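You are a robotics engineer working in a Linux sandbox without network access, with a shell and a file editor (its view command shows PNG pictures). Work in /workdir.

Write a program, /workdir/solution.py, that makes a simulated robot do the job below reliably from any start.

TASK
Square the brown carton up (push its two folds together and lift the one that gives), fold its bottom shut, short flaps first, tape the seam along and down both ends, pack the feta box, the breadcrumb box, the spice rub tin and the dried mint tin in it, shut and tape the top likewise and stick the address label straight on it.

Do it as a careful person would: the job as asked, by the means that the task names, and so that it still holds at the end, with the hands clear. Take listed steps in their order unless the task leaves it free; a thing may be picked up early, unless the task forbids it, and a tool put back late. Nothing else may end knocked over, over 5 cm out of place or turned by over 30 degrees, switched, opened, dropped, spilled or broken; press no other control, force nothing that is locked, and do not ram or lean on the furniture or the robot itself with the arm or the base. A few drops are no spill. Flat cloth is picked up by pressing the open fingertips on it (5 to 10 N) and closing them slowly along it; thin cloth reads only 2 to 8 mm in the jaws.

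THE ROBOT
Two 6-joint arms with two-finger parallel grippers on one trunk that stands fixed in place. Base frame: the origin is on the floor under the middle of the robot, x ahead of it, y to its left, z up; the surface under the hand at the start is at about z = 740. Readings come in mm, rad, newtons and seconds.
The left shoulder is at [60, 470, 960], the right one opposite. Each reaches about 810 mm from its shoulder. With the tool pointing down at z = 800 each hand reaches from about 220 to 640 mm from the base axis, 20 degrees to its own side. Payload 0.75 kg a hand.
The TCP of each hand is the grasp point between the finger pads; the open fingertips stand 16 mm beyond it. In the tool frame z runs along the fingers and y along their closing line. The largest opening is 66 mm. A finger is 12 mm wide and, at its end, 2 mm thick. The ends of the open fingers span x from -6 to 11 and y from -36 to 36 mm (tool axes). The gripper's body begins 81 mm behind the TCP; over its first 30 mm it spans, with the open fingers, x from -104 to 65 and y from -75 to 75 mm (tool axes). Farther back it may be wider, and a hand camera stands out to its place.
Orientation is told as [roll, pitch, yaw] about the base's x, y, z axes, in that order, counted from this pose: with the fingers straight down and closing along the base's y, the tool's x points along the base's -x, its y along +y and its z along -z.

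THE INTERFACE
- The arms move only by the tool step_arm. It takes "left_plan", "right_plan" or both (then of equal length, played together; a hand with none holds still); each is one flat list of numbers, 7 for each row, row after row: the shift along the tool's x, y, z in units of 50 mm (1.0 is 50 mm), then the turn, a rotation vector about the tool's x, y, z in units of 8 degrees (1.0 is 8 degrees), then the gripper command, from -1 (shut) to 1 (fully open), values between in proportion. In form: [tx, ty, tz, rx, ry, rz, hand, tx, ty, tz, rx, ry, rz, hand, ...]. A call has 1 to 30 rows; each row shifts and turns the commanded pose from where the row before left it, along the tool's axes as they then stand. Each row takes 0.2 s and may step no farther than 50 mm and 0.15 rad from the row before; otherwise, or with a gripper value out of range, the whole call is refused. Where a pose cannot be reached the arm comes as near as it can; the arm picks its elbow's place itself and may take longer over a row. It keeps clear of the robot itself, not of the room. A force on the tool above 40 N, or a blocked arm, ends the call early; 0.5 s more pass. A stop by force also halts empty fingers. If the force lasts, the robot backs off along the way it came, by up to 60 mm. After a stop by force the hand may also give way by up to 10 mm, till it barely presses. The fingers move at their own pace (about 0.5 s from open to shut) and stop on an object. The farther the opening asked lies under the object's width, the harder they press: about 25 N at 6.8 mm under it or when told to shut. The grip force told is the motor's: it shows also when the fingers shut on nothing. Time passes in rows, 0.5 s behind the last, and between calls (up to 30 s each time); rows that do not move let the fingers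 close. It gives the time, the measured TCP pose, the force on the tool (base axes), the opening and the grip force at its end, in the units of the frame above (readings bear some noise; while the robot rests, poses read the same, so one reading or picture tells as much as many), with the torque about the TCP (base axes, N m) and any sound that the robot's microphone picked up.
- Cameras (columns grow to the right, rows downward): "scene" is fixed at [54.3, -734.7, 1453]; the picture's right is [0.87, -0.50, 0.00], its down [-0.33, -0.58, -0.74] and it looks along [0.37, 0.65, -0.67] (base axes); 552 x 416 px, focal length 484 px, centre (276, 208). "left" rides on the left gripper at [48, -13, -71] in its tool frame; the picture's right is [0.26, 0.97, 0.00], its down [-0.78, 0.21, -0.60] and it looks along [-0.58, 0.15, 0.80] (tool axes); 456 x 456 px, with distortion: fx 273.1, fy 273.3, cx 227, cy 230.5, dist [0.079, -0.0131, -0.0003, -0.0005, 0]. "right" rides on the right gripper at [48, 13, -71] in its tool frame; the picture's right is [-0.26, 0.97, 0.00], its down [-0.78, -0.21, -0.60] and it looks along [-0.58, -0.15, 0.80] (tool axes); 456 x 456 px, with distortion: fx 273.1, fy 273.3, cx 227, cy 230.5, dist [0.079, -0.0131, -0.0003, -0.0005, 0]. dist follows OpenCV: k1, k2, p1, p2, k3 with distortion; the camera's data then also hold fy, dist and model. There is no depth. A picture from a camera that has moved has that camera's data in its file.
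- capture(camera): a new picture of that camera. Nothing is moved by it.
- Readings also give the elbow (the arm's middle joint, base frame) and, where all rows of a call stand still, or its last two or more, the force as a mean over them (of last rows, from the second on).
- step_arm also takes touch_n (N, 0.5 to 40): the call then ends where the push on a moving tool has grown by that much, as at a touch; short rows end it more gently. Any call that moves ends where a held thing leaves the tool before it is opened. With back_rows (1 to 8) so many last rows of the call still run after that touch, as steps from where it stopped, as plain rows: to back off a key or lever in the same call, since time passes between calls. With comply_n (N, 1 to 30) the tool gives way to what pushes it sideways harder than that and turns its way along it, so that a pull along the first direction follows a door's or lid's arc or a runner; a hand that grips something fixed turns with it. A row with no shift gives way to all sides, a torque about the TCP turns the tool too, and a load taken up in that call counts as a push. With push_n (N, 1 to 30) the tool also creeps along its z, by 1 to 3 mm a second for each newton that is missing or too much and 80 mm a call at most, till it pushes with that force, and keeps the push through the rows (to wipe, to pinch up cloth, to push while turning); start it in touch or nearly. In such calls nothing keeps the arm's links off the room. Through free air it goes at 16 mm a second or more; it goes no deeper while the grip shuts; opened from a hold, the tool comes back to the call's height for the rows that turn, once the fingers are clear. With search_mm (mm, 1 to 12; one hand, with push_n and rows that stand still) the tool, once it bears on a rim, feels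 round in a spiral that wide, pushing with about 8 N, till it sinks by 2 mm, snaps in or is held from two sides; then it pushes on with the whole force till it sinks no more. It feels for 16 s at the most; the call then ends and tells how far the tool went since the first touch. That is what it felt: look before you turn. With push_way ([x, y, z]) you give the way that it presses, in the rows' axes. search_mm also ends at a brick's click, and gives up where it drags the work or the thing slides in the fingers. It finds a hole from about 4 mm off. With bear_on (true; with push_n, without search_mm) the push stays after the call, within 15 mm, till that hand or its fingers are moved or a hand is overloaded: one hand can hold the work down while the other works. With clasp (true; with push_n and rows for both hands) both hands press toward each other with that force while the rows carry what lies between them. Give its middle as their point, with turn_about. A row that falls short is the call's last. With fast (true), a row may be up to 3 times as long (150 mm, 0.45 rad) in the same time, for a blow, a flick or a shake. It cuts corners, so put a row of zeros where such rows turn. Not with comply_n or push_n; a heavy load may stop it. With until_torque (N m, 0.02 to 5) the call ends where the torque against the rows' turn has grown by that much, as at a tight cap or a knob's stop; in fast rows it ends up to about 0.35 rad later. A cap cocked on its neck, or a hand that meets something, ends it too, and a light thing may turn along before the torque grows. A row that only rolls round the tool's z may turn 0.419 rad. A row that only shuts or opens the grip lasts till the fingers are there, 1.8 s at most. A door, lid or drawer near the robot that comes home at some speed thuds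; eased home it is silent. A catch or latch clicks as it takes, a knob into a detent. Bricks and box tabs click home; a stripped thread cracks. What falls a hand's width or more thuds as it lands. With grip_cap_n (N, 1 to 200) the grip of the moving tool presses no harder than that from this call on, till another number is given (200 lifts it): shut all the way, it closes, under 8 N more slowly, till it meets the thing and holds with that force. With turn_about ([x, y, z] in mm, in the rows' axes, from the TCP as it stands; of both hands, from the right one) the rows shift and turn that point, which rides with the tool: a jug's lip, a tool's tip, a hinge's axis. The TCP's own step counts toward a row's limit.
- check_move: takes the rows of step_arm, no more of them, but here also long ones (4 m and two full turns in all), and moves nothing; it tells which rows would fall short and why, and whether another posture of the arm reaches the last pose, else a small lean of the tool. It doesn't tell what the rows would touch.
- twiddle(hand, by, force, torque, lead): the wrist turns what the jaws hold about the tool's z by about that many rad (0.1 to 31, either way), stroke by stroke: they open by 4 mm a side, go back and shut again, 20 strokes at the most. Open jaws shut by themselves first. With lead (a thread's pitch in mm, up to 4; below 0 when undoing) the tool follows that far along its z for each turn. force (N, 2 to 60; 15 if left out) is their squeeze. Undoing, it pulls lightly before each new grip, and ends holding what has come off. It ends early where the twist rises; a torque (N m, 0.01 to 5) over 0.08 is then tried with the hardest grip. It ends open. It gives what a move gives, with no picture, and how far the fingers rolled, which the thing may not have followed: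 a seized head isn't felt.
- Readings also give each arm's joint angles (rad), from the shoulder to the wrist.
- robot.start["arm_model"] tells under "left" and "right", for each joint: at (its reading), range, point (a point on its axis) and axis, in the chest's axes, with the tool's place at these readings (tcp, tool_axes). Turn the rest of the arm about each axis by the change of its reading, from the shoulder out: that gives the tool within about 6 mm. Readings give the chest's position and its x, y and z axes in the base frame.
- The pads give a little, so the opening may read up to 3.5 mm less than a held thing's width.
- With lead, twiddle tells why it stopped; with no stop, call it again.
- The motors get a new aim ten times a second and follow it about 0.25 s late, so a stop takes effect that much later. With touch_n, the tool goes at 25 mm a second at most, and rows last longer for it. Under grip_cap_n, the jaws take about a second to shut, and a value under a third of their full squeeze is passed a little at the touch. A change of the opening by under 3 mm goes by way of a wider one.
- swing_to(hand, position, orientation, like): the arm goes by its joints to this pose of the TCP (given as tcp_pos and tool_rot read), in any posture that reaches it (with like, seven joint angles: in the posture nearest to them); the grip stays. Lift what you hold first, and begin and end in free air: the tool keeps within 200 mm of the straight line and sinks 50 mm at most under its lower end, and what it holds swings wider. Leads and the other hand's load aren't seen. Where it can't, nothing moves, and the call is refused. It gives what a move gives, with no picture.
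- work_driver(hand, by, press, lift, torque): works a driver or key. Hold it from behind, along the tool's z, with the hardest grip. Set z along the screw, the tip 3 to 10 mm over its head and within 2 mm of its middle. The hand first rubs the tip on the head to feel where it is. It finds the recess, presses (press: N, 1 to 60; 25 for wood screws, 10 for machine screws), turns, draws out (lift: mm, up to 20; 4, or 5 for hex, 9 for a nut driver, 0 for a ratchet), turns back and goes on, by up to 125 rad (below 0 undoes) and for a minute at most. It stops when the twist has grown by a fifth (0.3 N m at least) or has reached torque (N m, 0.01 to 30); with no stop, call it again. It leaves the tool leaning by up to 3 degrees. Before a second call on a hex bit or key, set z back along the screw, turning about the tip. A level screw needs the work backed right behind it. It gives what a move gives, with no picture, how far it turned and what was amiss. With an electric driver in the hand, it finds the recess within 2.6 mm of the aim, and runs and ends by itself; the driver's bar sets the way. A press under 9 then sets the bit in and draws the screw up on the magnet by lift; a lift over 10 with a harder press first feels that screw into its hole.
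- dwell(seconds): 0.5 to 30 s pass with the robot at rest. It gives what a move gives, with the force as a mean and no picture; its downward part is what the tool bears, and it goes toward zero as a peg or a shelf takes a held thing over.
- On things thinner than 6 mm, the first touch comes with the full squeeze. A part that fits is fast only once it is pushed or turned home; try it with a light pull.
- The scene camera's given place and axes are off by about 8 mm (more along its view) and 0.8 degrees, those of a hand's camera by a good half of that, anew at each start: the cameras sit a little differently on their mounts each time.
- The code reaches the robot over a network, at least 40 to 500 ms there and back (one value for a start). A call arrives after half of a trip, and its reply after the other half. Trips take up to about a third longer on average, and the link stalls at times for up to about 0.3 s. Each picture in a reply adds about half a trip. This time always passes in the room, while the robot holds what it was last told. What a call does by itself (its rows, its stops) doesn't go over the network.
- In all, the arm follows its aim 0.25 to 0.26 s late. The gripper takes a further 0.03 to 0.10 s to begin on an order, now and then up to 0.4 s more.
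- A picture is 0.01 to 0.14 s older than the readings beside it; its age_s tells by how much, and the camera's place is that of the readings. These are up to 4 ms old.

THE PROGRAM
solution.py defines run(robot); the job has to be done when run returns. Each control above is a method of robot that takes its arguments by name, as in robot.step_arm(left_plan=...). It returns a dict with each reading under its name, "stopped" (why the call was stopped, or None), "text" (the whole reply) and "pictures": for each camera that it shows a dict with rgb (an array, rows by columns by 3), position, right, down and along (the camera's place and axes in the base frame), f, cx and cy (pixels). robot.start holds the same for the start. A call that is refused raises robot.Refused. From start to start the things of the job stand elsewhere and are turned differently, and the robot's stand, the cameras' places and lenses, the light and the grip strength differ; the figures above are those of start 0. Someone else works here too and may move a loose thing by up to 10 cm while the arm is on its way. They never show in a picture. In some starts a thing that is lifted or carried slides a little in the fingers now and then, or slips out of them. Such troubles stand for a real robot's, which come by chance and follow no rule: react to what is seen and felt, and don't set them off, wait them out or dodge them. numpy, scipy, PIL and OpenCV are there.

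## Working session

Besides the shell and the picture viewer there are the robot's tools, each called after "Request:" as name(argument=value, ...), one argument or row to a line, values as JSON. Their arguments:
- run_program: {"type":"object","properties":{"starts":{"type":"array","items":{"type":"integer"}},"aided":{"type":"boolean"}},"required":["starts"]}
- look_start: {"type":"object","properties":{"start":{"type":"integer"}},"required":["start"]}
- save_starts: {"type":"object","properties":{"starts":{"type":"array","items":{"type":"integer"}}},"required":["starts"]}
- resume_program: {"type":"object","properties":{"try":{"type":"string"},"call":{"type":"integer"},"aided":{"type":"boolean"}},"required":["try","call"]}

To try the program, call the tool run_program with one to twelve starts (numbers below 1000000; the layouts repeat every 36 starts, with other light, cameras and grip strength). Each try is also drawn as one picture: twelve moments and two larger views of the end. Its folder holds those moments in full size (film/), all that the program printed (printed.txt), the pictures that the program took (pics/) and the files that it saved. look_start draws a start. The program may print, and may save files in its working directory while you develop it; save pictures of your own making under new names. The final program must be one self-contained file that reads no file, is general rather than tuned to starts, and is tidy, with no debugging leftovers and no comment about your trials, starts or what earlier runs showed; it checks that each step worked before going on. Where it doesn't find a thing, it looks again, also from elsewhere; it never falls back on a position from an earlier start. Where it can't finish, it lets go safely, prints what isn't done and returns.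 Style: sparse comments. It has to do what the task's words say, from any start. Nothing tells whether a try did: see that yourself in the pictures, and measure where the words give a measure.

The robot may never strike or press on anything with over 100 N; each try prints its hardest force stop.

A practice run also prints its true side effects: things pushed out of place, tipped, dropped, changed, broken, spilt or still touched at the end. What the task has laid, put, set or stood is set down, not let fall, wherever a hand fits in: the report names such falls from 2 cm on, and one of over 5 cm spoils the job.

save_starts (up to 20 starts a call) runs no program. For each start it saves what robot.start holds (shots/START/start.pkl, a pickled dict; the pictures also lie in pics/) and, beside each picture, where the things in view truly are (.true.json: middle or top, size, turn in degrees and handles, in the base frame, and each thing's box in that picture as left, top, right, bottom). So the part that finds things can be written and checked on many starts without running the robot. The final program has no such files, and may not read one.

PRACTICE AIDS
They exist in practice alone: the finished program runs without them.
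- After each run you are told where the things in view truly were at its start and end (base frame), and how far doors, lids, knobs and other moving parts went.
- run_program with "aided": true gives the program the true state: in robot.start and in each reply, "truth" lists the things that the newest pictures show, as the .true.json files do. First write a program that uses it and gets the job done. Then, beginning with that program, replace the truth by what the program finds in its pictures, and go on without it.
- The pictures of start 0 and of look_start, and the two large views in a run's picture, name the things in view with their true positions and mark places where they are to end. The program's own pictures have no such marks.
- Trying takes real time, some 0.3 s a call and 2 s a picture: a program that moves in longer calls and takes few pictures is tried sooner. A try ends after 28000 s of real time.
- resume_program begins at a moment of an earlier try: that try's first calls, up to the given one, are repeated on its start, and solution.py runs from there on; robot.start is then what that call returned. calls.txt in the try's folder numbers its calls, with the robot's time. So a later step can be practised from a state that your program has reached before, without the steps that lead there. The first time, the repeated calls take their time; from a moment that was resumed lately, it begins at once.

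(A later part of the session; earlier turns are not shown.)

```bash
cd /workdir && cat src/pack.py && cat src/things.py
```

```text
def floor_at(rig, point):
    return BOARD if clearance(A([[point[0], point[1], TABLE + 4]]), rig.world['board']) < -3 else TABLE


def pick_up(rig, arm, item, toward, grip):
    rig.travel(arm, rig.choose(arm, {0: item.way(item.foot, toward, grip)}, (item.name, 'table'))[1], 1.0)
    toward -= item.turn
    for height, slack in ((36, 30), (0, 12)):
        confirm(rig, item, arm, slack)
        if item.floor <= BOARD or clearance(item.boxes()[0].edges(), rig.obstacles(item.name, 'board')) > 8:
            item.floor = floor_at(rig, item.centre)
        rig.go(arm, item.hold(item.foot, item.turn + toward, grip, height), speed=18 if height else 10)
        if height:
            rig.settle(arm)
    rig.fingers(arm, 0)
    if not item.round and abs(arm.opening - item.size[2] + 1) < 4:
        item.size = item.size[[0, 2, 1]]
    if abs(arm.opening - item.size[1] + 1) > 5:
        rig.fingers(arm, 66)
        raise Failed(f'the {item.name} is not in the hand')
    p, R = arm.target
    arm.take(item, 0.12, 15 * EZ, (item.boxes()[0].edges() - p) @ R)
    del rig.world[item.name]
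    rig.go(arm, item.hold(item.foot, item.turn + toward, grip, 70), speed=18)


def set_down(rig, arm, item, foot, toward, grip, approach=(EZ * 70, EZ * 14)):
    """Lowers the item by the offsets in approach to its place, and lets go."""
    stops = [item.hold(foot + offset, toward, grip) for offset in approach]
    rig.travel(arm, rig.choose(arm, {0: stops}, ('table', 'carton'))[1], speed=30)
    for stop in stops[1:]:
        rig.go(arm, stop, speed=18)
        rig.settle(arm, tolerance=1.6)
    rig.go(arm, item.hold(foot, toward, grip, -1, 4), speed=5)
    if arm.miss[2] > 12:
        rig.go(arm, stops[1], speed=12)
        raise Failed(f'the {item.name} does not go down')
    arm.unload()
    rig.go(arm, item.hold(foot, toward, grip)._replace(grip=1.0), rest=2)
    item.place((foot[0], foot[1], toward))
    item.floor = foot[2]
    rig.world[item.name] = item.boxes()
    rig.go(arm, item.hold(foot, toward, grip, 25), stops[0], speed=15)


def reaches(rig, arm, item, foot, toward, grip, height=90):
    return rig.rate(arm, item.way(foot, toward, grip, height), (item.name, 'table', 'arm'))[0]


def free_spots(rig, item):
    """Places between the arms where the item would stand free and level, with its heading there."""
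    spots, xs = [], max(275, rig.edge + 30) + A([0, 25, 50, 85, 125])
    for x, y, h in itertools.product(xs, range(-120, 91, 15), (60,) if item.round else (45, 90, 0, 135)):
        foot = A([x, y, floor_at(rig, (x, y))])
        points = Box(foot + EZ * 20, rot(EZ, h), item.size + [12, 12, 0]).edges()
        base = [foot + heading(a) * 35 for a in range(0, 360, 45)] if foot[2] == BOARD else points[points[:, 2] < foot[2] + 10]
        free = clearance(points, rig.obstacles(item.name, 'board'))
        if free > 4 and all(floor_at(rig, p) == foot[2] for p in base):
            spots.append((abs(y - 10) + abs(x - rig.edge - 75) - 4 * min(free, 25) + max(0, rig.edge - points[:, 0].min()) * 3, h, foot))
    return [spot[1:] for spot in sorted(spots, key=lambda spot: spot[0])]


def next_move(rig, item, foot, toward):
    """Hand, heading, grip and (for the left hand) the spot at which the right one can take over; or None."""
    left, right = rig.left, rig.right

    def best_hold(arm, foot, holds, height=90):
        best = -99.0, holds[0]
        for h, grip in holds:
            most = 10 - max(0, grip[1] - grips[0][1]) / 7
            if most > best[0]:
                best = max(best, (min(most, reaches(rig, arm, item, foot, h, grip, height)), (h, grip)), key=lambda pair: pair[0])
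        return best

    options = [(k, 0) for k in (0, 8, 13, 18)] if item.round else [(k, d) for d in (0, 12, 20, 26) for k in (0, 8, 15)]
    rated = {grip: reaches(rig, right, item, foot, toward, grip, 60) for grip in options}
    grips = [grip for grip in sorted(options, key=lambda grip: -min(rated[grip], 11)) if rated[grip] > min(8, max(rated.values()) - 4)]
    score, hold = best_hold(right, item.foot, [(h, grip) for grip in grips for h in item.headings()])
    if score > 3.5:
        return right, *hold, None
    takes = [best_hold(left, item.foot, [(h, (k, 0)) for h in item.headings()]) for k in (0, 15, -15, 30, -30)]
    best = 5.5, None
    for h, spot in free_spots(rig, item):
        ends = [h + turn for turn in (range(0, 360, 45) if item.round else (0, 180))]
        limit = best_hold(right, spot, [(end, grip) for grip in grips for end in ends])[0]
        for score, take in takes:
            if min(limit, score) > best[0]:
                there, (end, _) = best_hold(left, spot, [(end, take[1]) for end in ends], 70)
                best = max(best, (min(limit, score, there), (left, *take, (spot, end))), key=lambda pair: pair[0])
        if best[0] >= 10:
            break
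    return best[1]


def place_for(box, item, packed):
    """Foot and heading in the carton: the boxes are stacked at its front, the tins at its back."""
    foot = box.at(0, 49 if item.round else -32, 4 - box.height)
    return foot + EZ * sum(other.size[2] for other in packed if math.dist(other.centre, foot) < 45), box.turn + 90


def put_in(rig, box, item, foot, toward):
    rim, inward = box.at(0, 0, 0)[2] - foot[2], box.n * (-1 if item.round else 1)
    over = [EZ * (rim + 85) + inward * 14, EZ * (rim + 14) + inward * 14, EZ * (rim - 6) + inward * 12, EZ * (rim - 10)]
    set_down(rig, rig.right, item, foot, toward, item.grip, over + [EZ * 12] * int(rim > 30))
    if item.shows_in(rig.look(rig.right)):
        return True
    point_camera(rig, rig.right, foot + EZ * item.size[2], 280, [(k, toward + h, 0) for k in (0, 5) for h in (0, 20, -20)])
    return item.shows_in(rig.look(rig.right))


def pack(rig, box, item, packed):
    """Tells whether the item has got into the carton."""
    left, right = rig.left, rig.right
    for _ in range(8):
        place = place_for(box, item, packed)
        with recovering(rig):
            if left.load:
                set_down(rig, left, item, item.foot, item.turn, item.grip)
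            if item.size[2] > item.size[0]:
                tip_over(rig, item)
                continue
            if not right.load:
                move = next_move(rig, item, *place)
                if not move:
                    return clearance(item.foot[None] + EZ * 20, box.block(0)) < -15
                arm, toward, item.grip, spot = move
                rig.travel(left if arm is right else right, PARKED)
                pick_up(rig, arm, item, toward, item.grip)
                if spot:
                    set_down(rig, left, item, *spot, item.grip)
                    continue
            if put_in(rig, box, item, *place):
                return True
        if not left.load and not right.load:
            inspect(rig, item)
        inspect(rig, box)
    raise Failed(f'the {item.name} is not in the carton')


def shove(rig, item, start, shift, force):
    """Moves the item with the shut fingers from start, pressing down with the force."""
    arm, other = (rig.left, rig.right) if start[1] > 0 else (rig.right, rig.left)
    end, down = start + shift, -EZ * force
    points = (start + EZ * 45, SLACK), (start, down), (end, unit(shift) * 3 + down), (end + EZ * 45, SLACK)
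    ways = {(k, h): [at(p, lean(k, heading(bearing(start - shoulder(arm.hand)) + h)), SHUT, push, UNDER) for p, push in points]
            for k in (5, 18, 30) for h in (0, 30, -30, 60, -60)}
    pick, q = rig.choose(arm, ways, (item.name, 'arm'))
    rig.travel(other, PARKED)
    rig.travel(arm, q, SHUT)
    rig.settle(arm, tolerance=2.0)
    rig.go(arm, *ways[pick][1:], speed=6)


def tip_over(rig, item):
    """Lays a box flat that stands on its end, to the side where there is more room."""
    def room(ahead):
        points = Box(item.foot + ahead * 65 + EZ * 30, item.axes, item.flat).edges()
        return min(clearance(points, rig.obstacles(item.name, 'board')), 2 * (points[:, 0].min() - rig.edge))

    ahead = max((item.e, -item.e), key=room)
    shove(rig, item, item.foot + EZ * (item.size[2] - 14) - ahead * 42, ahead * 68, 0)
    inspect(rig, item)


def make_room(rig, box, rest, packed):
    """Slides one of the goods to where a hand can take it."""
    for length, item, way in itertools.product((25, 45, 70), rest, (90, -90, 0, 180, 45, -45, 135, -135)):
        shift, there = heading(item.turn + way) * length, copy.copy(item)
        there.place(item.pose + shift)
        path = item.boxes()[0].edges() + np.linspace(0, 1, 5)[:, None, None] * shift
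        room = [clearance(points, rig.obstacles(item.name, 'board')) for points in path]
        level = floor_at(rig, there.centre + unit(shift) * 15) == item.floor and path[-1, :, 0].min() > rig.edge
        if level and min(room) > min(room[0], 6) - 1 and next_move(rig, there, *place_for(box, item, packed)):
            with recovering(rig):
                shove(rig, item, item.foot + EZ * item.size[2] - unit(shift) * 10, shift, 9)
            break
    for item in rest:
        with contextlib.suppress(Failed):
            inspect(rig, item)


def pack_all(rig, box, goods):
    """In the given order, unless one has to make room for another."""
    packed, rest = [], list(goods)
    for _ in range(12):
        item = next((item for item in rest if next_move(rig, item, *place_for(box, item, packed))), None)
        if item is None:
            make_room(rig, box, rest, packed)
        elif pack(rig, box, item, packed):
            packed.append(item)
            rest.remove(item)
        if not rest:
            for item in goods:
                del rig.world[item.name]
            inspect(rig, box)
            return
    raise Failed(f'the {rest[0].name} is out of reach')
class Thing:
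    """Something on the table. Its pose is x, y and the heading of its length; e and n are its level axes."""
    sure, period, height, half = 0.5, 360, 30.0, 50.0

    def __init__(self, name, pose):
        self.name, self.moved = name, 0.0
        self.place(pose)

    def place(self, pose):
        self.pose = A(pose, float)
        self.centre, self.turn = A([pose[0], pose[1], TABLE]), float(pose[2])
        self.e, self.n, self.axes = heading(self.turn), heading(self.turn + 90), rot(EZ, self.turn)

    def at(self, x, y, z):
        return self.centre + self.axes @ A([x, y, z])

    def solids(self, *spans):
        return [box.moved(self.at(0, 0, 0), self.axes) for box in spans]

    def sight(self, views, reach):
        """Takes the pose from the views if they show the thing within reach."""
        pose, score = self.find(views, reach)
        if score > self.sure:
            turn = wrap(pose[2] - self.turn, self.period)
            self.moved = math.dist(pose[:2], self.pose[:2]) + abs(math.radians(turn)) * self.half
            self.place([pose[0], pose[1], self.turn + turn])
        return score > self.sure


SQUARE = 91


class Sleeve(Thing):
    """The carton before it stands up. x runs from the left fold to the right one, from its middle when flat."""
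    sure, half = 0.17, 150.0

    def __init__(self, pose, angle=0.0):
        super().__init__('carton', pose)
        self.angle = angle

    @property
    def height(self):
        return 10 + 160 * math.sin(math.radians(self.angle))

    def boxes(self):
        shift = 160 * math.cos(math.radians(self.angle))
        return self.solids(span((min(-198, shift - 198), max(40, shift + 38)), (-131, 131), (0, self.height)))

    def find(self, views, reach):
        if reach > 200:
            return fit_edges(views, sleeve_lines(self.angle), self.pose, (150, reach, 180))
        return fit_edges(views, sleeve_lines(self.angle), self.pose, (reach, reach, 8 + reach / 9))

    def gauge(self, views):
        """Finds how far the walls stand up, and where; returns how well that fits."""
        fits = {a: Sleeve(self.pose, a).find(views, 240 if len(views) > 3 and not a else 150) for a in (0, 18, 40, 64, SQUARE)}
        rough = max(fits, key=lambda a: fits[a][1])
        angles = [a for a in range(rough - 12, rough + 13, 6) if a in (0, SQUARE) or 12 <= a <= 70]
        fits = {a: Sleeve(fits[rough][0], a).find(views, 36) for a in angles}
        angle = max(fits, key=lambda a: fits[a][1])
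        if fits[angle][1] > self.sure:
            self.angle = angle
            self.place(fits[angle][0])
        return fits[angle][1]


RIM = {'bottom': 177.5, 'top': 100.5}
LID = 8.0
SPREAD = -52.0


class Carton(Thing):
    """x runs along the seam to the right, y across it, z up from the creases of the upper short flaps."""
    sure, period, half = 0.19, 180, 120.0

    def __init__(self, pose, side, short=0.0, long=0.0):
        super().__init__('carton', pose)
        self.side, self.height, self.home, self.short, self.long = side, RIM[side], self.pose, [short] * 2, [long] * 2

    def at(self, x, y, z):
        return super().at(x, y, z + self.height)

    def block(self, above):
        return self.solids(span((-119, 119), (-84, 84), (-self.height, above)))

    def walls(self):
        walls = self.solids(*[span((-118, 118), (80 * k, 84 * k), (-self.height, 4)) for k in (-1, 1)],
                            *[span((115 * k, 119 * k), (-80, 80), (-self.height, 0)) for k in (-1, 1)])
        flap = span((-2, 2), (-80, 80), (0, 81))
        return walls + [flap.moved(self.at(117 * k, 0, 0), self.axes @ rot(EY, -k * a)) for k, a in zip((-1, 1), self.short)]

    def long_flaps(self):
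        flap = span((-117, 117), (-2, 2), (0, 81))
        return [flap.moved(self.at(0, 82 * k, 4), self.axes @ rot(EX, k * a)) for k, a in zip((-1, 1), self.long)]

    def boxes(self):
        return self.walls() + self.long_flaps()

    def find(self, views, reach):
        return fit_edges(views, carton_lines(TABLE + self.height, self.short, self.long), self.pose, (reach, reach, 8 + reach / 9))

    def flap_angle(self, views, long, sign):
        """90 if the flap doesn't stand out."""
        shut = (self.long if long else self.short)[sign > 0] > 75
        angles = np.arange((30 if shut else -90) if long else -30, 61, 3)
        *scores, flat = [edge_score(views, flap_lines(TABLE + self.height, long, sign, a), self.pose[None], 3)[0] for a in (*angles, 87)]
        least = max(0.26 if shut else 0.1 if long else 0.22, 0 if long else flat + 0.06)
        return float(angles[np.argmax(scores)]) if max(scores) > least else 90.0

    def gauge(self, views):
        """Finds how the flaps stand, and the carton; returns how well that fits."""
        pose, score = self.find(views, 120)
        for short, long in ((0, 0), (0, SPREAD), (90, 0), (90, SPREAD), (90, 52), (90, 90)) if score < 0.24 else ():
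            pose, score = max((pose, score), Carton(self.pose, self.side, short, long).find(views, 120), key=lambda fit: fit[1])
        if score > self.sure:
            self.place(pose)
            self.short, self.long = ([self.flap_angle(views, long, sign) for sign in (-1, 1)] for long in (False, True))
        return score


class Item(Thing):
    """One of the goods; floor is the level that it stands on."""

    def __init__(self, name, colour, size):
        super().__init__(name, (400, 130, 0))
        self.colour, self.flat, self.size, self.floor = colour, size, A(size, float), BOARD
        self.round, self.grip = size[0] == size[1], (0, 0)
        self.period, self.half = 180, 0.0 if self.round else size[0] / 2

    @property
    def foot(self):
        return self.centre + EZ * (self.floor - TABLE)

    def boxes(self):
        return [Box(self.foot + EZ * self.size[2] / 2, self.axes, self.size)]

    def find(self, views, reach):
        a, b, height = self.size
        shape = [prism((-a / 2, a / 2), (-b / 2, b / 2), (self.floor, self.floor + height), self.round)]
        turns = [self.turn] if self.round else [self.turn, self.turn + 60, self.turn - 60]
        guesses = [(x, y, turn) for x, y in patches(views, self.colour, self.floor + 0.7 * height, self.pose, reach) for turn in turns]
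        return fit_colour(views, self.colour, shape, [self.pose] + guesses, 0 if self.round else 12)

    def gauge(self, views):
        """Finds the item, which may have come to rest on another one or on its end; returns how well that fits."""
        fits = []
        for size, rise in [(self.flat, 0), (self.flat, 20), (self.flat, 39)] + [(self.flat[::-1], -4)] * (not self.round):
            self.size, self.floor = A(size, float), BOARD + rise
            pose, score = self.find(views, 200)
            fits.append((score - 0.05 * bool(fits), self.size, self.floor, pose))
        score, self.size, self.floor, pose = max(fits, key=lambda fit: fit[0])
        if score > self.sure:
            self.place(pose)
        return score

    def shows_in(self, view):
        """Whether some of its top shows where it should."""
        points = [self.foot + self.axes @ (self.size * (x, y, 1)) for x in np.linspace(-0.4, 0.4, 9) for y in np.linspace(-0.3, 0.3, 5)]
        return (view.sample(1.0 * tint(view, self.colour), points) > 0).mean() > 0.12

    def headings(self):
        return [self.turn + k for k in (range(0, 360, 30) if self.round else (0, 180))]

    def hold(self, foot, toward, grip, height=0.0, force=0.0):
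        """The hand's stop for the item at foot; grip is its lean and how far ahead of the middle it holds."""
        return Stop(foot + EZ * (self.flat[2] - 2 + height) + heading(toward) * grip[1], lean(grip[0], heading(toward)), None, -EZ * force)

    def way(self, foot, toward, grip, height=90):
        return [self.hold(foot, toward, grip, z)._replace(grip=1.0) for z in (height, 0)]


BOARD = 748.0
GOODS = [('feta box', 'blue', (85, 52, 36)), ('breadcrumb box', 'yellow', (90, 50, 40)),
         ('spice rub tin', 'red', (54, 54, 38)), ('dried mint tin', 'green', (50, 50, 42))]
ROLLER = A([141.0, -47.5, 0.0])
GUN_HOLD = A([-42.0, -16.5, -7.0])
GUN_GRIP = tool_axes([math.sin(math.radians(40)), 0, -math.cos(math.radians(40))], y=-EY)
GUN_PLAY = 0.002
GUN_SHAPE = [span((-18, 89), (-43, 63), (-29, 29)), span((-153, -18), (-28, -5), (-17, 17)), span((89, 153), (-60, -5), (-29, 29))]
GUN_RED = [prism((-153, -24), (-26.7, -6.3), (751, 787)), prism((-2, 73), (-27.5, 47.5), (795, 796), True)]


class Gun(Thing):
    """x runs from the handle to the roller, z through the roll; hold and grip are the hand's pose on it."""
    sure, half = 0.62, 100.0

    def __init__(self, pose=(450, -540, 0)):
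        super().__init__('tape gun', pose)
        self.hold, self.grip, self.home = GUN_HOLD, GUN_GRIP, None

    def at(self, x, y, z):
        return super().at(x, y, z + 29)

    def boxes(self):
        return self.solids(*GUN_SHAPE)

    def find(self, views, reach):
        hubs = patches(views, 'red', 797, self.pose, reach + 40)
        guesses = [(*(hub - rot(EZ, turn)[:2, :2] @ (35.5, 10)), turn) for hub in hubs for turn in range(-180, 180, 20)]
        return fit_colour(views, 'red', GUN_RED, [self.pose] + guesses, 6)

    def over(self, height, force=0.0):
        return Stop(self.at(*self.hold) + EZ * height, self.axes @ self.grip, None, -EZ * force)

    def skewed(self, angle):
        """The gun turned about the place where it is held."""
        gun = Gun((*(self.at(*self.hold) - rot(EZ, self.turn + angle) @ self.hold)[:2], self.turn + angle))
        gun.hold, gun.grip = self.hold, self.grip
        return gun

    def correct(self, shift, droop):
        """Takes in that the roller lies so far along z, and that the nose has sunk by the angle."""
        back = rot(EY, -droop)
        self.hold, self.grip = ROLLER + back @ (self.hold - ROLLER - EZ * shift), back @ self.grip

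    def load(self, arm):
        points = np.vstack([box.edges(25) for box in GUN_SHAPE])
        arm.take(self, 0.45, *[(p - self.hold) @ self.grip for p in (10 * EX, points, ROLLER)])

    def on(self, box, x, z, tilt, along=0.0, up=0.0):
        """The roller at x, z over the lid, the handle tilted ahead, pushing along the run and up."""
        ahead, g = -box.e, math.radians(tilt)
        down, side = -EZ * math.cos(g) - ahead * math.sin(g), np.cross(EZ, ahead)
        axes, push = np.column_stack([down, np.cross(side, down), side]), ahead * along + EZ * up
        twist = GUN_PLAY * np.cross(ROLLER - self.hold, push @ axes)[2]
        return Stop(box.at(x, 0, LID + z) + axes @ (self.hold - ROLLER), axes @ rot(EZ, twist) @ self.grip, None, push)

    def run(self, box, *points):
        return [self.on(box, *point) for point in points]


class Label(Thing):
    """It lies on its feeder, with the end that points to the robot standing out."""
    period = 180

    def __init__(self, pose=(590, 80, 0), height=75.0):
        super().__init__('address label', pose)
        self.height = height

    def boxes(self):
        return self.solids(span((-33, 85), (-60, 60), (0, 75)))

    def find(self, views, reach):
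        level = TABLE + self.height
        guesses = [(x, y, self.turn + k) for x, y in patches(views, 'white', level, self.pose, reach) for k in (0, 60, -60)]
        return fit_colour(views, 'white', [prism((-57, 57), (-38, 38), (level,))], guesses)


def leaflet_boxes(views):
    """The leaflet that leans behind the work, if it shows."""
    strip = [[A([(x, k * (210 + more), TABLE + 1.39 * max(x, 0)) for x in (-more, 70) for k in (-1, 1)]) for more in (0, 16)]]
    pose, score = fit_colour(views, 'white', strip, [(x, y, 0) for x in (630, 680, 730) for y in (-150, -270, -390)], 6)
    sheet = span((0, 10), (-215, 215), (0, 330))
    return [sheet.moved(A([*pose[:2], TABLE]), rot(EZ, pose[2]) @ rot(EY, 36))] if score > 0.3 else []


def table_edge(views):
    """The x at which the wood begins."""
    xs, ys = np.arange(180, 350, 2.0), np.arange(-480, 240, 8.0)
    points = np.dstack([*np.meshgrid(xs, ys), np.full((len(ys), len(xs)), TABLE)])
    rise = seen = 0
    for view in views:
        hue, sat, val = cv2.split(cv2.cvtColor(view.rgb, cv2.COLOR_RGB2HSV))
        wood = view.sample(1.0 + ((hue > 8) & (hue < 24) & (sat > 85) & (val > 90)), points)
        shown = np.minimum(wood[:, 6:], wood[:, :-6]) > 0.5
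        rise, seen = rise + ((wood[:, 6:] - wood[:, :-6]) * shown).sum(0), seen + shown.sum(0)
    score = np.convolve(rise / (seen + 40), np.ones(5) / 5, 'same')
    return xs[3 + score.argmax()] if score.max() > 0.15 else xs[-1]


def lookouts(rig, thing):
    """Takes the free hands to one place after another from which they see the thing."""
    near, far = sorted(rig.arms.values(), key=lambda arm: math.dist(shoulder(arm.hand), thing.centre))
    looks = [(near, 0, 0, 0), (far, 0, 0, 0), (near, 50, 0, 0), (near, -50, 0, 0),
             (near, 0, 0, 150), (near, 0, 0, -150), (near, 0, 120, 0), (far, 25, -100, 0)]
    for arm, swing, x, y in looks:
        target = thing.centre + A([x, y, thing.height])
        toward = bearing(target - shoulder(arm.hand)) + swing
        options = [(k, toward + h, 0) for k in (12, 20, 4, 27, 34, 41, 48, -4) for h in (0, 20, -20)]
        if arm.load is None:
            with contextlib.suppress(NoRoom):
                point_camera(rig, arm, target, min(440, 260 + 1.4 * thing.half), options)
                yield arm


def locate(rig, thing, views=(), reach=120.0):
    """Finds the thing in the views, or else in more of them from elsewhere."""
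    views, more = list(views), lookouts(rig, thing)
    while not (views and thing.sight(views, reach)):
        arm = next(more, None)
        if arm is None:
            raise Failed(f'the {thing.name} is not in sight')
        views.append(rig.look(arm))
        reach += 25 * (len(views) > 2)
    rig.world[thing.name] = thing.boxes()


def inspect(rig, *states):
    """Looks at a thing from two sides at least; returns the one of these states that it is in, and the views."""
    name, views, more = states[0].name, [], lookouts(rig, states[0])
    rig.world[name] = states[0].boxes()
    for arms in itertools.chain([set(itertools.islice(more, 2))], ([arm] for arm in more)):
        views += [rig.look(arm) for arm in rig.arms.values() if arm in arms]
        scores = [state.gauge(views) for state in states]
        best = states[np.argmax(scores)]
        if len(views) > 1 and max(scores) > best.sure and best.sight(views, 12):
            rig.world[name] = best.boxes()
            return best, views
    raise Failed(f'the {name} is not in sight')


def confirm(rig, thing, arm, slack):
    """A last look before the hand closes in; where that has misled before, the look from afar counts."""
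    pose = thing.pose
    if thing.sight([rig.look(arm)], 130) and thing.moved < slack:
        rig.world[thing.name] = thing.boxes()
    elif any(math.dist(pose[:2], place) < 15 for place in rig.misleading):
        thing.place(pose)
    else:
        rig.world[thing.name] = thing.boxes()
        back_off(rig)
        locate(rig, thing)
        if math.dist(pose[:2], thing.pose[:2]) < 10 and abs(wrap(pose[2] - thing.turn, thing.period)) < 10:
            rig.misleading.append(pose[:2])
        raise Failed(f'the {thing.name} does not show where it was')


def survey(rig):
    """Finds the carton, the goods, the tape gun and the label."""
    views = calibrate(rig)
    sleeve, goods, gun, label = Sleeve((440, -250, -90)), [Item(*data) for data in GOODS], Gun(), Label()
    for target, toward in (((640, -300), 15), ((440, -300), 25), ((440, -560), -10)):
        options = [(k, toward + h, 0) for k in (0, 10, 20) for h in (0, 20, -20)]
        point_camera(rig, rig.right, A([*target, TABLE]), 370, options, 0.335)
        views.append(rig.look(rig.right))
    rig.edge, rig.world['leaflet'] = table_edge(views), leaflet_boxes(views)
    for thing, reach in [(item, 280) for item in goods] + [(label, 220), (gun, 260), (sleeve, 240)]:
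        locate(rig, thing, views, reach)
    middle = np.mean([item.centre for item in goods], 0)
    rig.world['board'] = [span((-112, 112), (-112, 112), (0, 8)).moved(middle, goods[0].axes)]
    return sleeve, goods, gun, label
```

```bash
cd /workdir && cat src/rig.py src/base.py src/body.py
```

```text
class Failed(Exception):
    pass


class NoRoom(Failed):
    pass


class Stopped(Failed):
    """A move ended early: by force, by a blocked arm, or because the load left the hand."""


# Degrees a joint trails its aim: per N m of weight, for friction, for friction per N m, and per N m of push.
SAG = A([0, 0.193, 0.064, 0.575, 0.047, 0])
DRAG = A([0.15, 0.49, 0.108, 0.066, 0.197, 0.18])
DRAG_LOAD = A([0, 0.082, 0.077, 0.267, 0.2, 0])
YIELD = A([0.36, 0.25, 0.22, 0.58, 0.6, 0])
ROW_TURN = math.radians(8)
SLACK = np.zeros(3)
PARKED = np.radians([15, -8, 92, 0, 96, 15])
DECK = span((-300, 176), (-600, 600), (0, 831))
Load = collections.namedtuple('Load', 'thing mass centre')
Stop = collections.namedtuple('Stop', 'p R grip push', defaults=(None, SLACK))


def at(point, R, grip=None, push=SLACK, tip=TIP):
    """The stop that has the fingertips at the point, pushing with so many newtons."""
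    return Stop(A(point, float) - R @ tip, R, grip, push)


def interpolate(last, groups, speed, turn):
    """Even steps through groups of stops that are reached together."""
    for group in groups:
        group = [b if b.grip is not None else b._replace(grip=a.grip) for a, b in zip(last, (Stop(*g) for g in group))]
        steps = [(b.p - a.p, rotvec(a.R.T @ b.R), b.push - a.push) for a, b in zip(last, group)]
        need = max(max(np.linalg.norm(d) / speed, math.degrees(np.linalg.norm(v)) / turn, np.linalg.norm(f) / 5) for d, v, f in steps)
        n = max(1, math.ceil(need - 1e-3))
        for t in np.arange(1, n + 1) / n:
            yield [Stop(a.p + d * t, a.R @ from_rotvec(v * t), b.grip, a.push + f * t) for a, b, (d, v, f) in zip(last, group, steps)]
        last = group


def told_pose(reply, hand):
    return A(reply[hand + '_tcp_pos'], float), Rot.from_euler('xyz', reply[hand + '_tool_rot']).as_matrix() @ DOWN


class Arm:
    """Joint angles here are true ones: the readings plus the calibrated offsets."""

    def __init__(self, hand, reply):
        self.hand = hand
        self.offset, self.mount, self.stand = np.zeros(6), np.zeros(6), np.zeros(3)
        self.way, self.trim = np.zeros(6), np.zeros(6)
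        self.grip, self.push = 1.0, SLACK
        self.unload()
        self.read(reply)
        self.halt(reply)

    def halt(self, reply):
        self.aim, self.goal, self.push, self.synced = told_pose(reply, self.hand), self.q, SLACK, False

    def take(self, thing, mass, centre, points, tip=TIP):
        """Notes what the hand holds, in the tool's axes; tip is the point that it pushes with."""
        self.load, self.held, self.tip = Load(thing, mass, centre), points, tip

    def unload(self):
        self.load, self.held, self.tip = None, np.zeros((0, 3)), TIP

    @property
    def lost(self):
        return bool(self.load and self.load.mass and self.opening < 12)

    def read(self, reply):
        self.reading = np.delete(A(reply[self.hand + '_joint angles'], float), 2)
        self.force = A(reply[self.hand + '_contact_force'], float)
        self.opening = reply[self.hand + '_opening']

    @property
    def q(self):
        return self.reading + self.offset

    def place(self, q):
        p, R = chain(self.hand, q)[:2]
        return p + self.stand, R

    @property
    def pose(self):
        return self.place(self.q)

    @property
    def target(self):
        return self.place(self.goal)

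    @property
    def miss(self):
        return self.pose[0] - self.target[0]

    def solve(self, p, R, near=None):
        near = self.goal if near is None else near
        qs = [q for q in postures(self.hand, p - self.stand, R) if slack(q - self.offset) > 0]
        return min(qs, key=lambda q: np.abs(q - near).sum()) if qs else None

    def lead(self, q):
        p, R, P, axes = chain(self.hand, q)
        masses = [((P[1] + P[2]) / 2, 0.8, 2), ((P[2] + P[3]) / 2, 0.9, 3), (P[3] + R[:, 2] * 80, 0.9, 6)]
        if self.load:
            masses.append((p + R @ self.load.centre, self.load.mass, 6))
        g = np.zeros(6)
        for c, m, n in masses:
            r = c - P[:n]
            g[:n] += 0.00981 * m * (r[:, 1] * axes[:n, 0] - r[:, 0] * axes[:n, 1])
        push = np.cross(axes, p + R @ self.tip - P) @ self.push / 1000
        return np.radians(SAG * g + YIELD * push + self.way * (DRAG + DRAG_LOAD * np.abs(g)))

    def row(self, q, grip, push):
        step = q - self.goal
        self.way = np.clip(self.way + step / 0.001, -1, 1)
        self.trim *= np.exp(-np.abs(step).max() / 0.5)
        self.goal, self.grip, self.push = q, grip, push
        p, R = chain(self.hand, q - self.offset + self.lead(q) + self.trim)[:2]
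        p0, R0 = self.aim
        shift, turn = R0.T @ (p - p0), rotvec(R0.T @ R)
        k = min(1.0, 49.0 / (np.linalg.norm(shift) + 1e-9), 0.147 / (np.linalg.norm(turn) + 1e-9))
        self.aim = p0 + R0 @ shift * k, R0 @ from_rotvec(turn * k)
        return [*(shift * k / 50), *(turn * k / ROW_TURN), grip]

    def wait(self, rows=1):
        return [(self.goal, self.grip, self.push)] * rows

    def here(self):
        return Stop(*self.target, self.grip, self.push)

    def line(self, stops, speed=25.0, turn=6.0):
        """Rows (joints, grip, push) through the stops, at mm and degrees a row."""
        return self.rows([stop for stop, in interpolate([self.here()], [[s] for s in stops], speed, turn)])

    def rows(self, stops):
        q, rows = self.goal, []
        for stop in stops:
            q, last = self.solve(stop.p, stop.R, q), q
            if q is None or np.abs(q - last).max() > 0.7:
                raise Failed(f'the {self.hand} arm cannot reach {np.round(stop.p)}')
            rows.append((q, stop.grip, stop.push))
        return rows

    def ease(self, q):
        """Degrees to spare before a joint's stop, a stretched elbow or a straight wrist."""
        return math.degrees(min(slack(q - self.offset), q[2] - 0.4, abs(q[4]) - 0.08))

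    def follow(self, stops):
        """An easy way through the stops, if it can be in the present posture; as its ease and its joint sets."""
        first = Stop(*stops[0])
        path = [first] + [s for s, in interpolate([first], [[s] for s in stops[1:]], 35, 12)]
        best = -99.0, None
        for q in sorted(postures(self.hand, first.p - self.stand, first.R), key=lambda q: np.abs(q - self.goal).sum()):
            qs = [q]
            for stop in path:
                q = self.solve(stop.p, stop.R, q)
                if q is None or np.abs(q - qs[-1]).max() > 0.9:
                    break
                qs.append(q)
            else:
                ease = min(map(self.ease, qs[1:]))
                if best[0] < min(ease, 10.5):
                    best = ease, [(q, stop.grip) for q, stop in zip(qs[1:], path)]
        return best

    def swing(self, stations, speed=36.0, grip=None):
        """Rows that go by the joints through the given postures."""
        q, rows = self.goal, []
        for q1 in stations:
            poses = [chain(self.hand, q + (q1 - q) * t)[:2] for t in np.linspace(0, 1, 7)]
            need = max(max(np.linalg.norm(a[0] - b[0]) / speed, np.linalg.norm(rotvec(a[1].T @ b[1])) / (speed / 290))
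                       for a, b in zip(poses, poses[1:]))
            n = max(1, math.ceil(max(6 * need, np.abs(q1 - q).max() / 0.16)))
            rows += [(q + (q1 - q) * t, self.grip if grip is None else grip, SLACK) for t in np.arange(1, n + 1) / n]
            q = q1
        return rows

    def camera(self, shot):
        """True place and axes of the hand camera for a shot (joint readings, told place, told axes)."""
        reading, place, axes = shot
        p0, R0 = chain(self.hand, reading)[:2]
        p, R = self.place(reading + self.offset)
        return p + R @ (R0.T @ (place - p0) + self.mount[:3]), R @ from_rotvec(self.mount[3:]) @ R0.T @ axes


class Rig:
    def __init__(self, robot):
        self.robot = robot
        self.left, self.right = Arm('left', robot.start), Arm('right', robot.start)
        self.arms = {'left': self.left, 'right': self.right}
        self.reply = robot.start
        self.world, self.edge, self.heard, self.misleading = {}, None, [], []

    def call(self, name, **args):
        try:
            reply = getattr(self.robot, name)(**args)
        except self.robot.Refused as why:
            self.halt()
            raise Failed(f'the robot refused: {why}') from None
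        self.heard += str(reply.get('heard', '')).replace(',', ' ').split()
        if 'left_tcp_pos' in reply:
            self.reply = reply
            for arm in self.arms.values():
                arm.read(reply)
        stopped = reply.get('stopped') or next((f'{key}: {reply[key]}' for key in reply if 'out of reach' in key), None)
        if stopped:
            self.halt()
            raise Stopped(stopped)
        return reply

    def halt(self):
        for arm in self.arms.values():
            arm.halt(self.reply)

    def play(self, plans, rest=0):
        """Runs {arm: rows} together."""
        n = max(len(rows) for rows in plans.values()) + rest
        for start in range(0, n, 30):
            args = {}
            for arm, rows in plans.items():
                part = [rows[min(i, len(rows) - 1)] for i in range(start, min(start + 30, n))]
                args[arm.hand + '_plan'] = [float(x) for row in part for x in arm.row(*row)]
            self.call('step_arm', **args)
            if any(arm.lost for arm in plans):
                raise Stopped('the load has left the hand')

    def swing_to(self, arm, q):
        """A move through free air that also fixes where the robot's aim lies."""
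        arm.way, arm.trim, arm.goal, arm.push, arm.synced = np.sign(q - arm.goal), np.zeros(6), q, SLACK, True
        told = q - arm.offset + arm.lead(q)
        arm.aim = p, R = chain(arm.hand, told)[:2]
        self.call('swing_to', hand=arm.hand, position=p.tolist(), like=np.insert(told, 2, 0).tolist(),
                  orientation=Rot.from_matrix(R @ DOWN).as_euler('xyz').tolist())

    def go(self, arm, *points, speed=25.0, turn=6.0, rest=0):
        self.play({arm: arm.line(points, speed, turn)}, rest)

    def both(self, pairs, speed=25.0, turn=6.0, rest=0):
        """Takes the hands together through pairs of stops (left, right)."""
        left, right = zip(*interpolate([self.left.here(), self.right.here()], pairs, speed, turn))
        self.play({self.left: self.left.rows(left), self.right: self.right.rows(right)}, rest)

    def obstacles(self, *but):
        return [box for name, parts in self.world.items() if name not in but for box in parts]

    def rooms(self, arm, way, but):
        """The clearances along a way of (joints, grip) from the table, the things and the robot itself."""
        other = self.right if arm is self.left else self.left
        boxes = self.obstacles(*but)
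        if 'arm' not in but:
            boxes += arm_shape(other, other.goal, other.grip)[0]
        for q, grip, *_ in way:
            points = arm_shape(arm, q, arm.grip if grip is None else grip)[1]
            room = min(clearance(points, boxes), 1e3 if 'table' in but else points[:, 2].min() - TABLE)
            if clearance(points, [DECK]) < 45:
                room = min(room, clearance(arm_shape(arm, q - arm.offset, 1.0)[1], [DECK]))
            yield room

    def room(self, arm, way, but=()):
        return min(self.rooms(arm, way, but))

    def rate(self, arm, stops, but, floor=-99.0):
        """The lesser of ease and room along the stops, and the posture to begin in."""
        ease, way = arm.follow(stops)
        return (min(ease, self.room(arm, way, but)), way[0][0]) if way and ease > floor else (-99.0, None)

    def choose(self, arm, options, but=('carton', 'table', 'arm'), enough=12.0):
        """The first of the {option: stops} with ease and room to spare, else the best; and its first posture."""
        best = -99.0, None, None
        for option, stops in options.items():
            score, q = self.rate(arm, stops, but, best[0])
            if score > best[0]:
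                best = score, option, q
            if best[0] >= enough:
                break
        if best[0] < -6:
            raise NoRoom(f'the {arm.hand} arm finds no room to work')
        return best[1:]

    def routes(self, arm, q):
        """Lists of postures that lead to q, the plainest first."""
        def raised(q, by):
            p, R = arm.place(q)
            inward = unit((shoulder(arm.hand) - p) * [1, 1, 0])
            ups = (arm.solve(p + EZ * by + inward * k, R, q) for k in (0, 40, 90))
            return [up for up in ups if by and up is not None and np.abs(up - q).max() < 1.2][:1]

        for a, b, parked in ((0, 0, 0), (0, 90, 0), (90, 0, 0), (90, 90, 0), (180, 180, 0), (0, 0, 1), (120, 120, 1)):
            yield raised(arm.goal, a) + [PARKED] * parked + raised(q, b) + [q]
        dice = np.random.default_rng(0)
        for k in range(70):
            via = arm.goal + (q - arm.goal) * dice.random(6) + dice.normal([0, -0.35, 0, 0, 0, 0], [0.1, 0.2, 0.25, 0.2, 0.3, 0.2])
            yield raised(arm.goal, 60 * (k % 3)) + [np.clip(via, Q_LO + 0.15, Q_HI - 0.15)] + raised(q, 70 * (k % 2)) + [q]

    def travel(self, arm, q, grip=None, speed=36.0, but=(), rest=0):
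        """Goes to a posture by the joints, over whatever is in the way; swing_to bridges a straight wrist."""
        grip = arm.grip if grip is None else grip
        if np.abs(q - arm.goal).max() < 1e-4 and grip == arm.grip:
            return
        first, last = self.rooms(arm, [(arm.goal, grip), (q, grip)], but)
        least, best = 21.0, None
        for route in self.routes(arm, q):
            rows, lack = arm.swing(route, speed, grip), 0.0
            for i, room in enumerate(self.rooms(arm, rows, but)):
                lack = max(lack, min(25, first + speed / 6 * i, last + speed / 6 * (len(rows) - 1 - i)) - 3 - room)
                if lack >= least:
                    break
            else:
                least, best = lack, rows
            if least <= 0:
                break
        if not best:
            raise NoRoom(f'the {arm.hand} arm finds no free way')
        bent = [abs(row[0][4] - arm.offset[4]) > 0.14 for row in best]
        for by_rows, part in itertools.groupby(zip(best, bent, [True] + bent), lambda entry: entry[1] and entry[2]):
            rows, arm.grip = [entry[0] for entry in part], grip
            if by_rows:
                self.play({arm: rows}, rest)
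            else:
                self.swing_to(arm, rows[-1][0])
        if not arm.synced or np.abs(arm.q - q).max() > 0.3 or np.linalg.norm(arm.miss) > 20:
            self.swing_to(arm, q)

    def settle(self, *arms, tolerance=1.2):
        """Trims the aim until the free hands stand where they should."""
        for _ in range(3):
            off = [a for a in arms if np.linalg.norm(a.miss) > tolerance]
            if not off:
                return
            for arm in off:
                miss = arm.goal - arm.q
                back = (miss * arm.way < 0) & (np.abs(miss) > 0.0015)
                arm.trim += np.where(back, 0.3, 1.0) * miss
                arm.way = np.where(back, np.sign(miss), arm.way)
            self.play({arm: arm.wait() for arm in off})

    def fingers(self, arm, opening, rest=1):
        self.play({arm: [(arm.goal, grip_for(opening), arm.push)]}, rest)

    def look(self, arm):
        view = View(self.call('capture', camera=arm.hand)['pictures'][arm.hand])
        view.arm, view.shot = arm, (arm.reading, view.p, view.R)
        view.p, view.R = arm.camera(view.shot)
        return view


def grip_for(opening):
    return float(np.clip(opening / 33.0 - 1, -1, 1))


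def camera_frame(hand):
    s = SIDE[hand]
    right = unit([-0.26 * s, 0.97, 0])
    along = A([-0.58, -0.15 * s, 0.80])
    along = unit(along - right * (along @ right))
    return A([48.0, 13.0 * s, -71.0]), np.column_stack([right, np.cross(along, right), along])


def withdraw(rig, arm, shift):
    p, R = arm.target
    rig.go(arm, Stop(p + unit(shift) * 10, R), Stop(p + shift, R), speed=15)


def back_off(rig):
    """Takes the empty hands away from whatever they are near."""
    for arm in rig.arms.values():
        if arm.lost:
            thing = arm.load.thing
            thing.place([*(thing.centre + arm.pose[0])[:2] / 2, thing.turn])
            arm.unload()
            arm.grip = 1.0
        for back, up in ((35, 70), (15, 45), (30, 10)):
            if arm.load is None and rig.room(arm, [(arm.q, arm.grip)], ['arm']) < 30:
                with contextlib.suppress(Failed):
                    withdraw(rig, arm, EZ * up - arm.target[1][:, 2] * back)
                    break


@contextlib.contextmanager
def recovering(rig):
    try:
        yield
    except Failed as trouble:
        print(f'Trouble: {trouble}')
        back_off(rig)
import collections
import contextlib
import copy
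import functools
import itertools
import math
import numpy as np
import cv2
from scipy.spatial.transform import Rotation as Rot
from scipy.ndimage import map_coordinates
from scipy.optimize import least_squares

A = np.array
TABLE = 740.0
DOWN = np.diag([-1.0, 1.0, -1.0])
EX, EY, EZ = np.eye(3)
TIP, MID, UNDER = (A([x, 0.0, 15.5]) for x in (-1.5, 3.75, 9.0))
SHUT = -1.0
SIDE = {'left': -1.0, 'right': 1.0}
Q_LO = A([-3.054, -1.815, 0.2, -3.054, -1.832, -3.054])
Q_HI = A([3.054, 1.221, 3.106, 3.054, 2.199, 3.054])
UPPER, BEND, FORE, HAND = math.hypot(300, 60), math.atan2(60, 300), 300.0, 199.8


def unit(v):
    v = np.asarray(v, float)
    return v / (np.linalg.norm(v) + 1e-12)


def rot(axis, deg):
    return cv2.Rodrigues(unit(axis) * math.radians(deg))[0]


def rotvec(R):
    return Rot.from_matrix(R).as_rotvec()


def from_rotvec(v):
    return cv2.Rodrigues(np.asarray(v, float))[0]


def tool_axes(z, y=None, x=None):
    z = unit(z)
    if y is None:
        y = np.cross(z, x)
    y = unit(np.asarray(y, float) - z * np.dot(y, z))
    return np.column_stack([np.cross(y, z), y, z])


def heading(deg):
    return A([math.cos(math.radians(deg)), math.sin(math.radians(deg)), 0.0])


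def bearing(v):
    return math.degrees(math.atan2(v[1], v[0]))


def wrap(deg, period=360):
    return (deg + period / 2) % period - period / 2


def lean(deg, toward, roll=0.0):
    """Tool axes with the fingers leaning from straight down toward a level direction, the camera below."""
    z = -EZ * math.cos(math.radians(deg)) + toward * math.sin(math.radians(deg))
    return tool_axes(z, y=np.cross(EZ, toward)) @ rot(EZ, roll)


def _ry(a):
    c, s = math.cos(a), math.sin(a)
    return A([[c, 0, s], [0, 1, 0], [-s, 0, c]])


def _rz(a):
    c, s = math.cos(a), math.sin(a)
    return A([[c, -s, 0], [s, c, 0], [0, 0, 1]])


def shoulder(hand):
    return A([60.0, -470.0 * SIDE[hand], 960.0])


def chain(hand, q):
    """TCP, tool axes, joint points and joint axes."""
    s, S = SIDE[hand], shoulder(hand)
    R1 = _rz(s * q[0])
    E = S + R1 @ _ry(q[1] + BEND) @ EZ * UPPER
    R3 = R1 @ _ry(q[1] + q[2])
    W = E + R3[:, 2] * FORE
    R4 = R3 @ _rz(s * q[3])
    R5 = R4 @ _ry(q[4])
    R = R5 @ _rz(s * q[5])
    axes = A([s * EZ, R1[:, 1], R1[:, 1], s * R3[:, 2], R4[:, 1], s * R5[:, 2]])
    return W + R[:, 2] * HAND, R, A([S, S, E, W, W, W]), axes


def postures(hand, p, R):
    """All joint sets for a pose, whatever the limits."""
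    s = SIDE[hand]
    w = p - R[:, 2] * HAND - shoulder(hand)
    d = np.linalg.norm(w)
    c = (d * d - UPPER ** 2 - FORE ** 2) / (2 * UPPER * FORE)
    if abs(c) > 1:
        return []
    e = math.acos(c)
    head = math.atan2(w[1], w[0])
    q1 = math.atan2(math.hypot(w[0], w[1]), w[2]) - math.atan2(FORE * math.sin(e), UPPER + FORE * c) - BEND
    M = (_rz(head) @ _ry(q1 + e + BEND)).T @ R
    b = math.acos(max(-1.0, min(1.0, M[2, 2])))
    return [A([s * head, q1, e + BEND, s * math.atan2(k * M[1, 2], k * M[0, 2]), k * b,
               s * math.atan2(k * M[2, 1], -k * M[2, 0])]) for k in (1, -1)]


def slack(q):
    return float(min((q - Q_LO).min(), (Q_HI - q).min()))


def ik(hand, p, R, near=None):
    qs = [q for q in postures(hand, p, R) if slack(q) > 0]
    if not qs:
        return None
    return qs[0] if near is None else min(qs, key=lambda q: np.abs(q - near).sum())
class Box:
    def __init__(self, centre, axes, size):
        self.centre, self.axes, self.half = A(centre, float), axes, A(size, float) / 2
        self.reach = np.abs(axes) @ self.half

    def distance(self, points):
        d = np.abs((points - self.centre) @ self.axes) - self.half
        return np.linalg.norm(np.maximum(d, 0), axis=-1) + np.minimum(d.max(-1), 0)

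    def moved(self, p, R):
        return Box(p + R @ self.centre, R @ self.axes, self.half * 2)

    def edges(self, step=14.0):
        lines = [np.linspace(-h, h, 2 + int(2 * h / step)) for h in self.half]
        grid = np.stack(np.meshgrid(*lines), -1).reshape(-1, 3)
        return self.centre + grid[(np.abs(grid) > self.half - 1e-6).sum(1) >= 2] @ self.axes.T


def span(x, y, z):
    ends = A([x, y, z], float)
    return Box(ends.mean(1), np.eye(3), np.abs(ends[:, 1] - ends[:, 0]))


@functools.lru_cache(None)
def hand_shape(hand, opening):
    """The hand as boxes in the tool's axes, and points on them."""
    s, g = SIDE[hand], opening / 2
    boxes = [span((-24, 24), (-75, 75), (-100, -73)), span((-38, 15), (-22, 22), (-133, -100)),
             span((-110, -62), (-22, 22), (-138, -96)), span((-62, -38), (-10, 10), (-133, -117)),
             span((24, 62), (5 * s, 21 * s), (-92, -65)), span((-36, 36), (-36, 36), (-230, -133))]
    for k in (-1, 1):
        boxes += [span(x, (k * g, k * (g + thick)), z) for x, thick, z in (
            ((-2, 10), 4, (5, 15.5)), ((-6, 13), 9, (-7, 5)), ((-14, 16), 15, (-20, -7)),
            ((-22, 22), 20, (-35, -20)), ((-26, 27), 23, (-73, -35)))]
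    return boxes, np.vstack([box.edges() for box in boxes])


def arm_shape(arm, q, grip):
    """Hand and forearm as boxes in the base frame, and points on them."""
    p, R, joints, axes = chain(arm.hand, q)
    boxes, points = hand_shape(arm.hand, round(33 * (grip + 1)))
    fore = Box((joints[2] + joints[3]) / 2 + arm.stand, tool_axes(axes[3], y=axes[1]), (60, 60, FORE + 40))
    return [box.moved(p + arm.stand, R) for box in boxes] + [fore], np.vstack([p + arm.stand + np.vstack([points, arm.held]) @ R.T, fore.edges(25)])


def clearance(points, boxes):
    least, low, high = 60.0, points.min(0), points.max(0)
    for box in boxes:
        if np.maximum(low - box.centre - box.reach, box.centre - box.reach - high).max() < max(least, 0):
            least = min(least, float(box.distance(points).min()))
    return least
```

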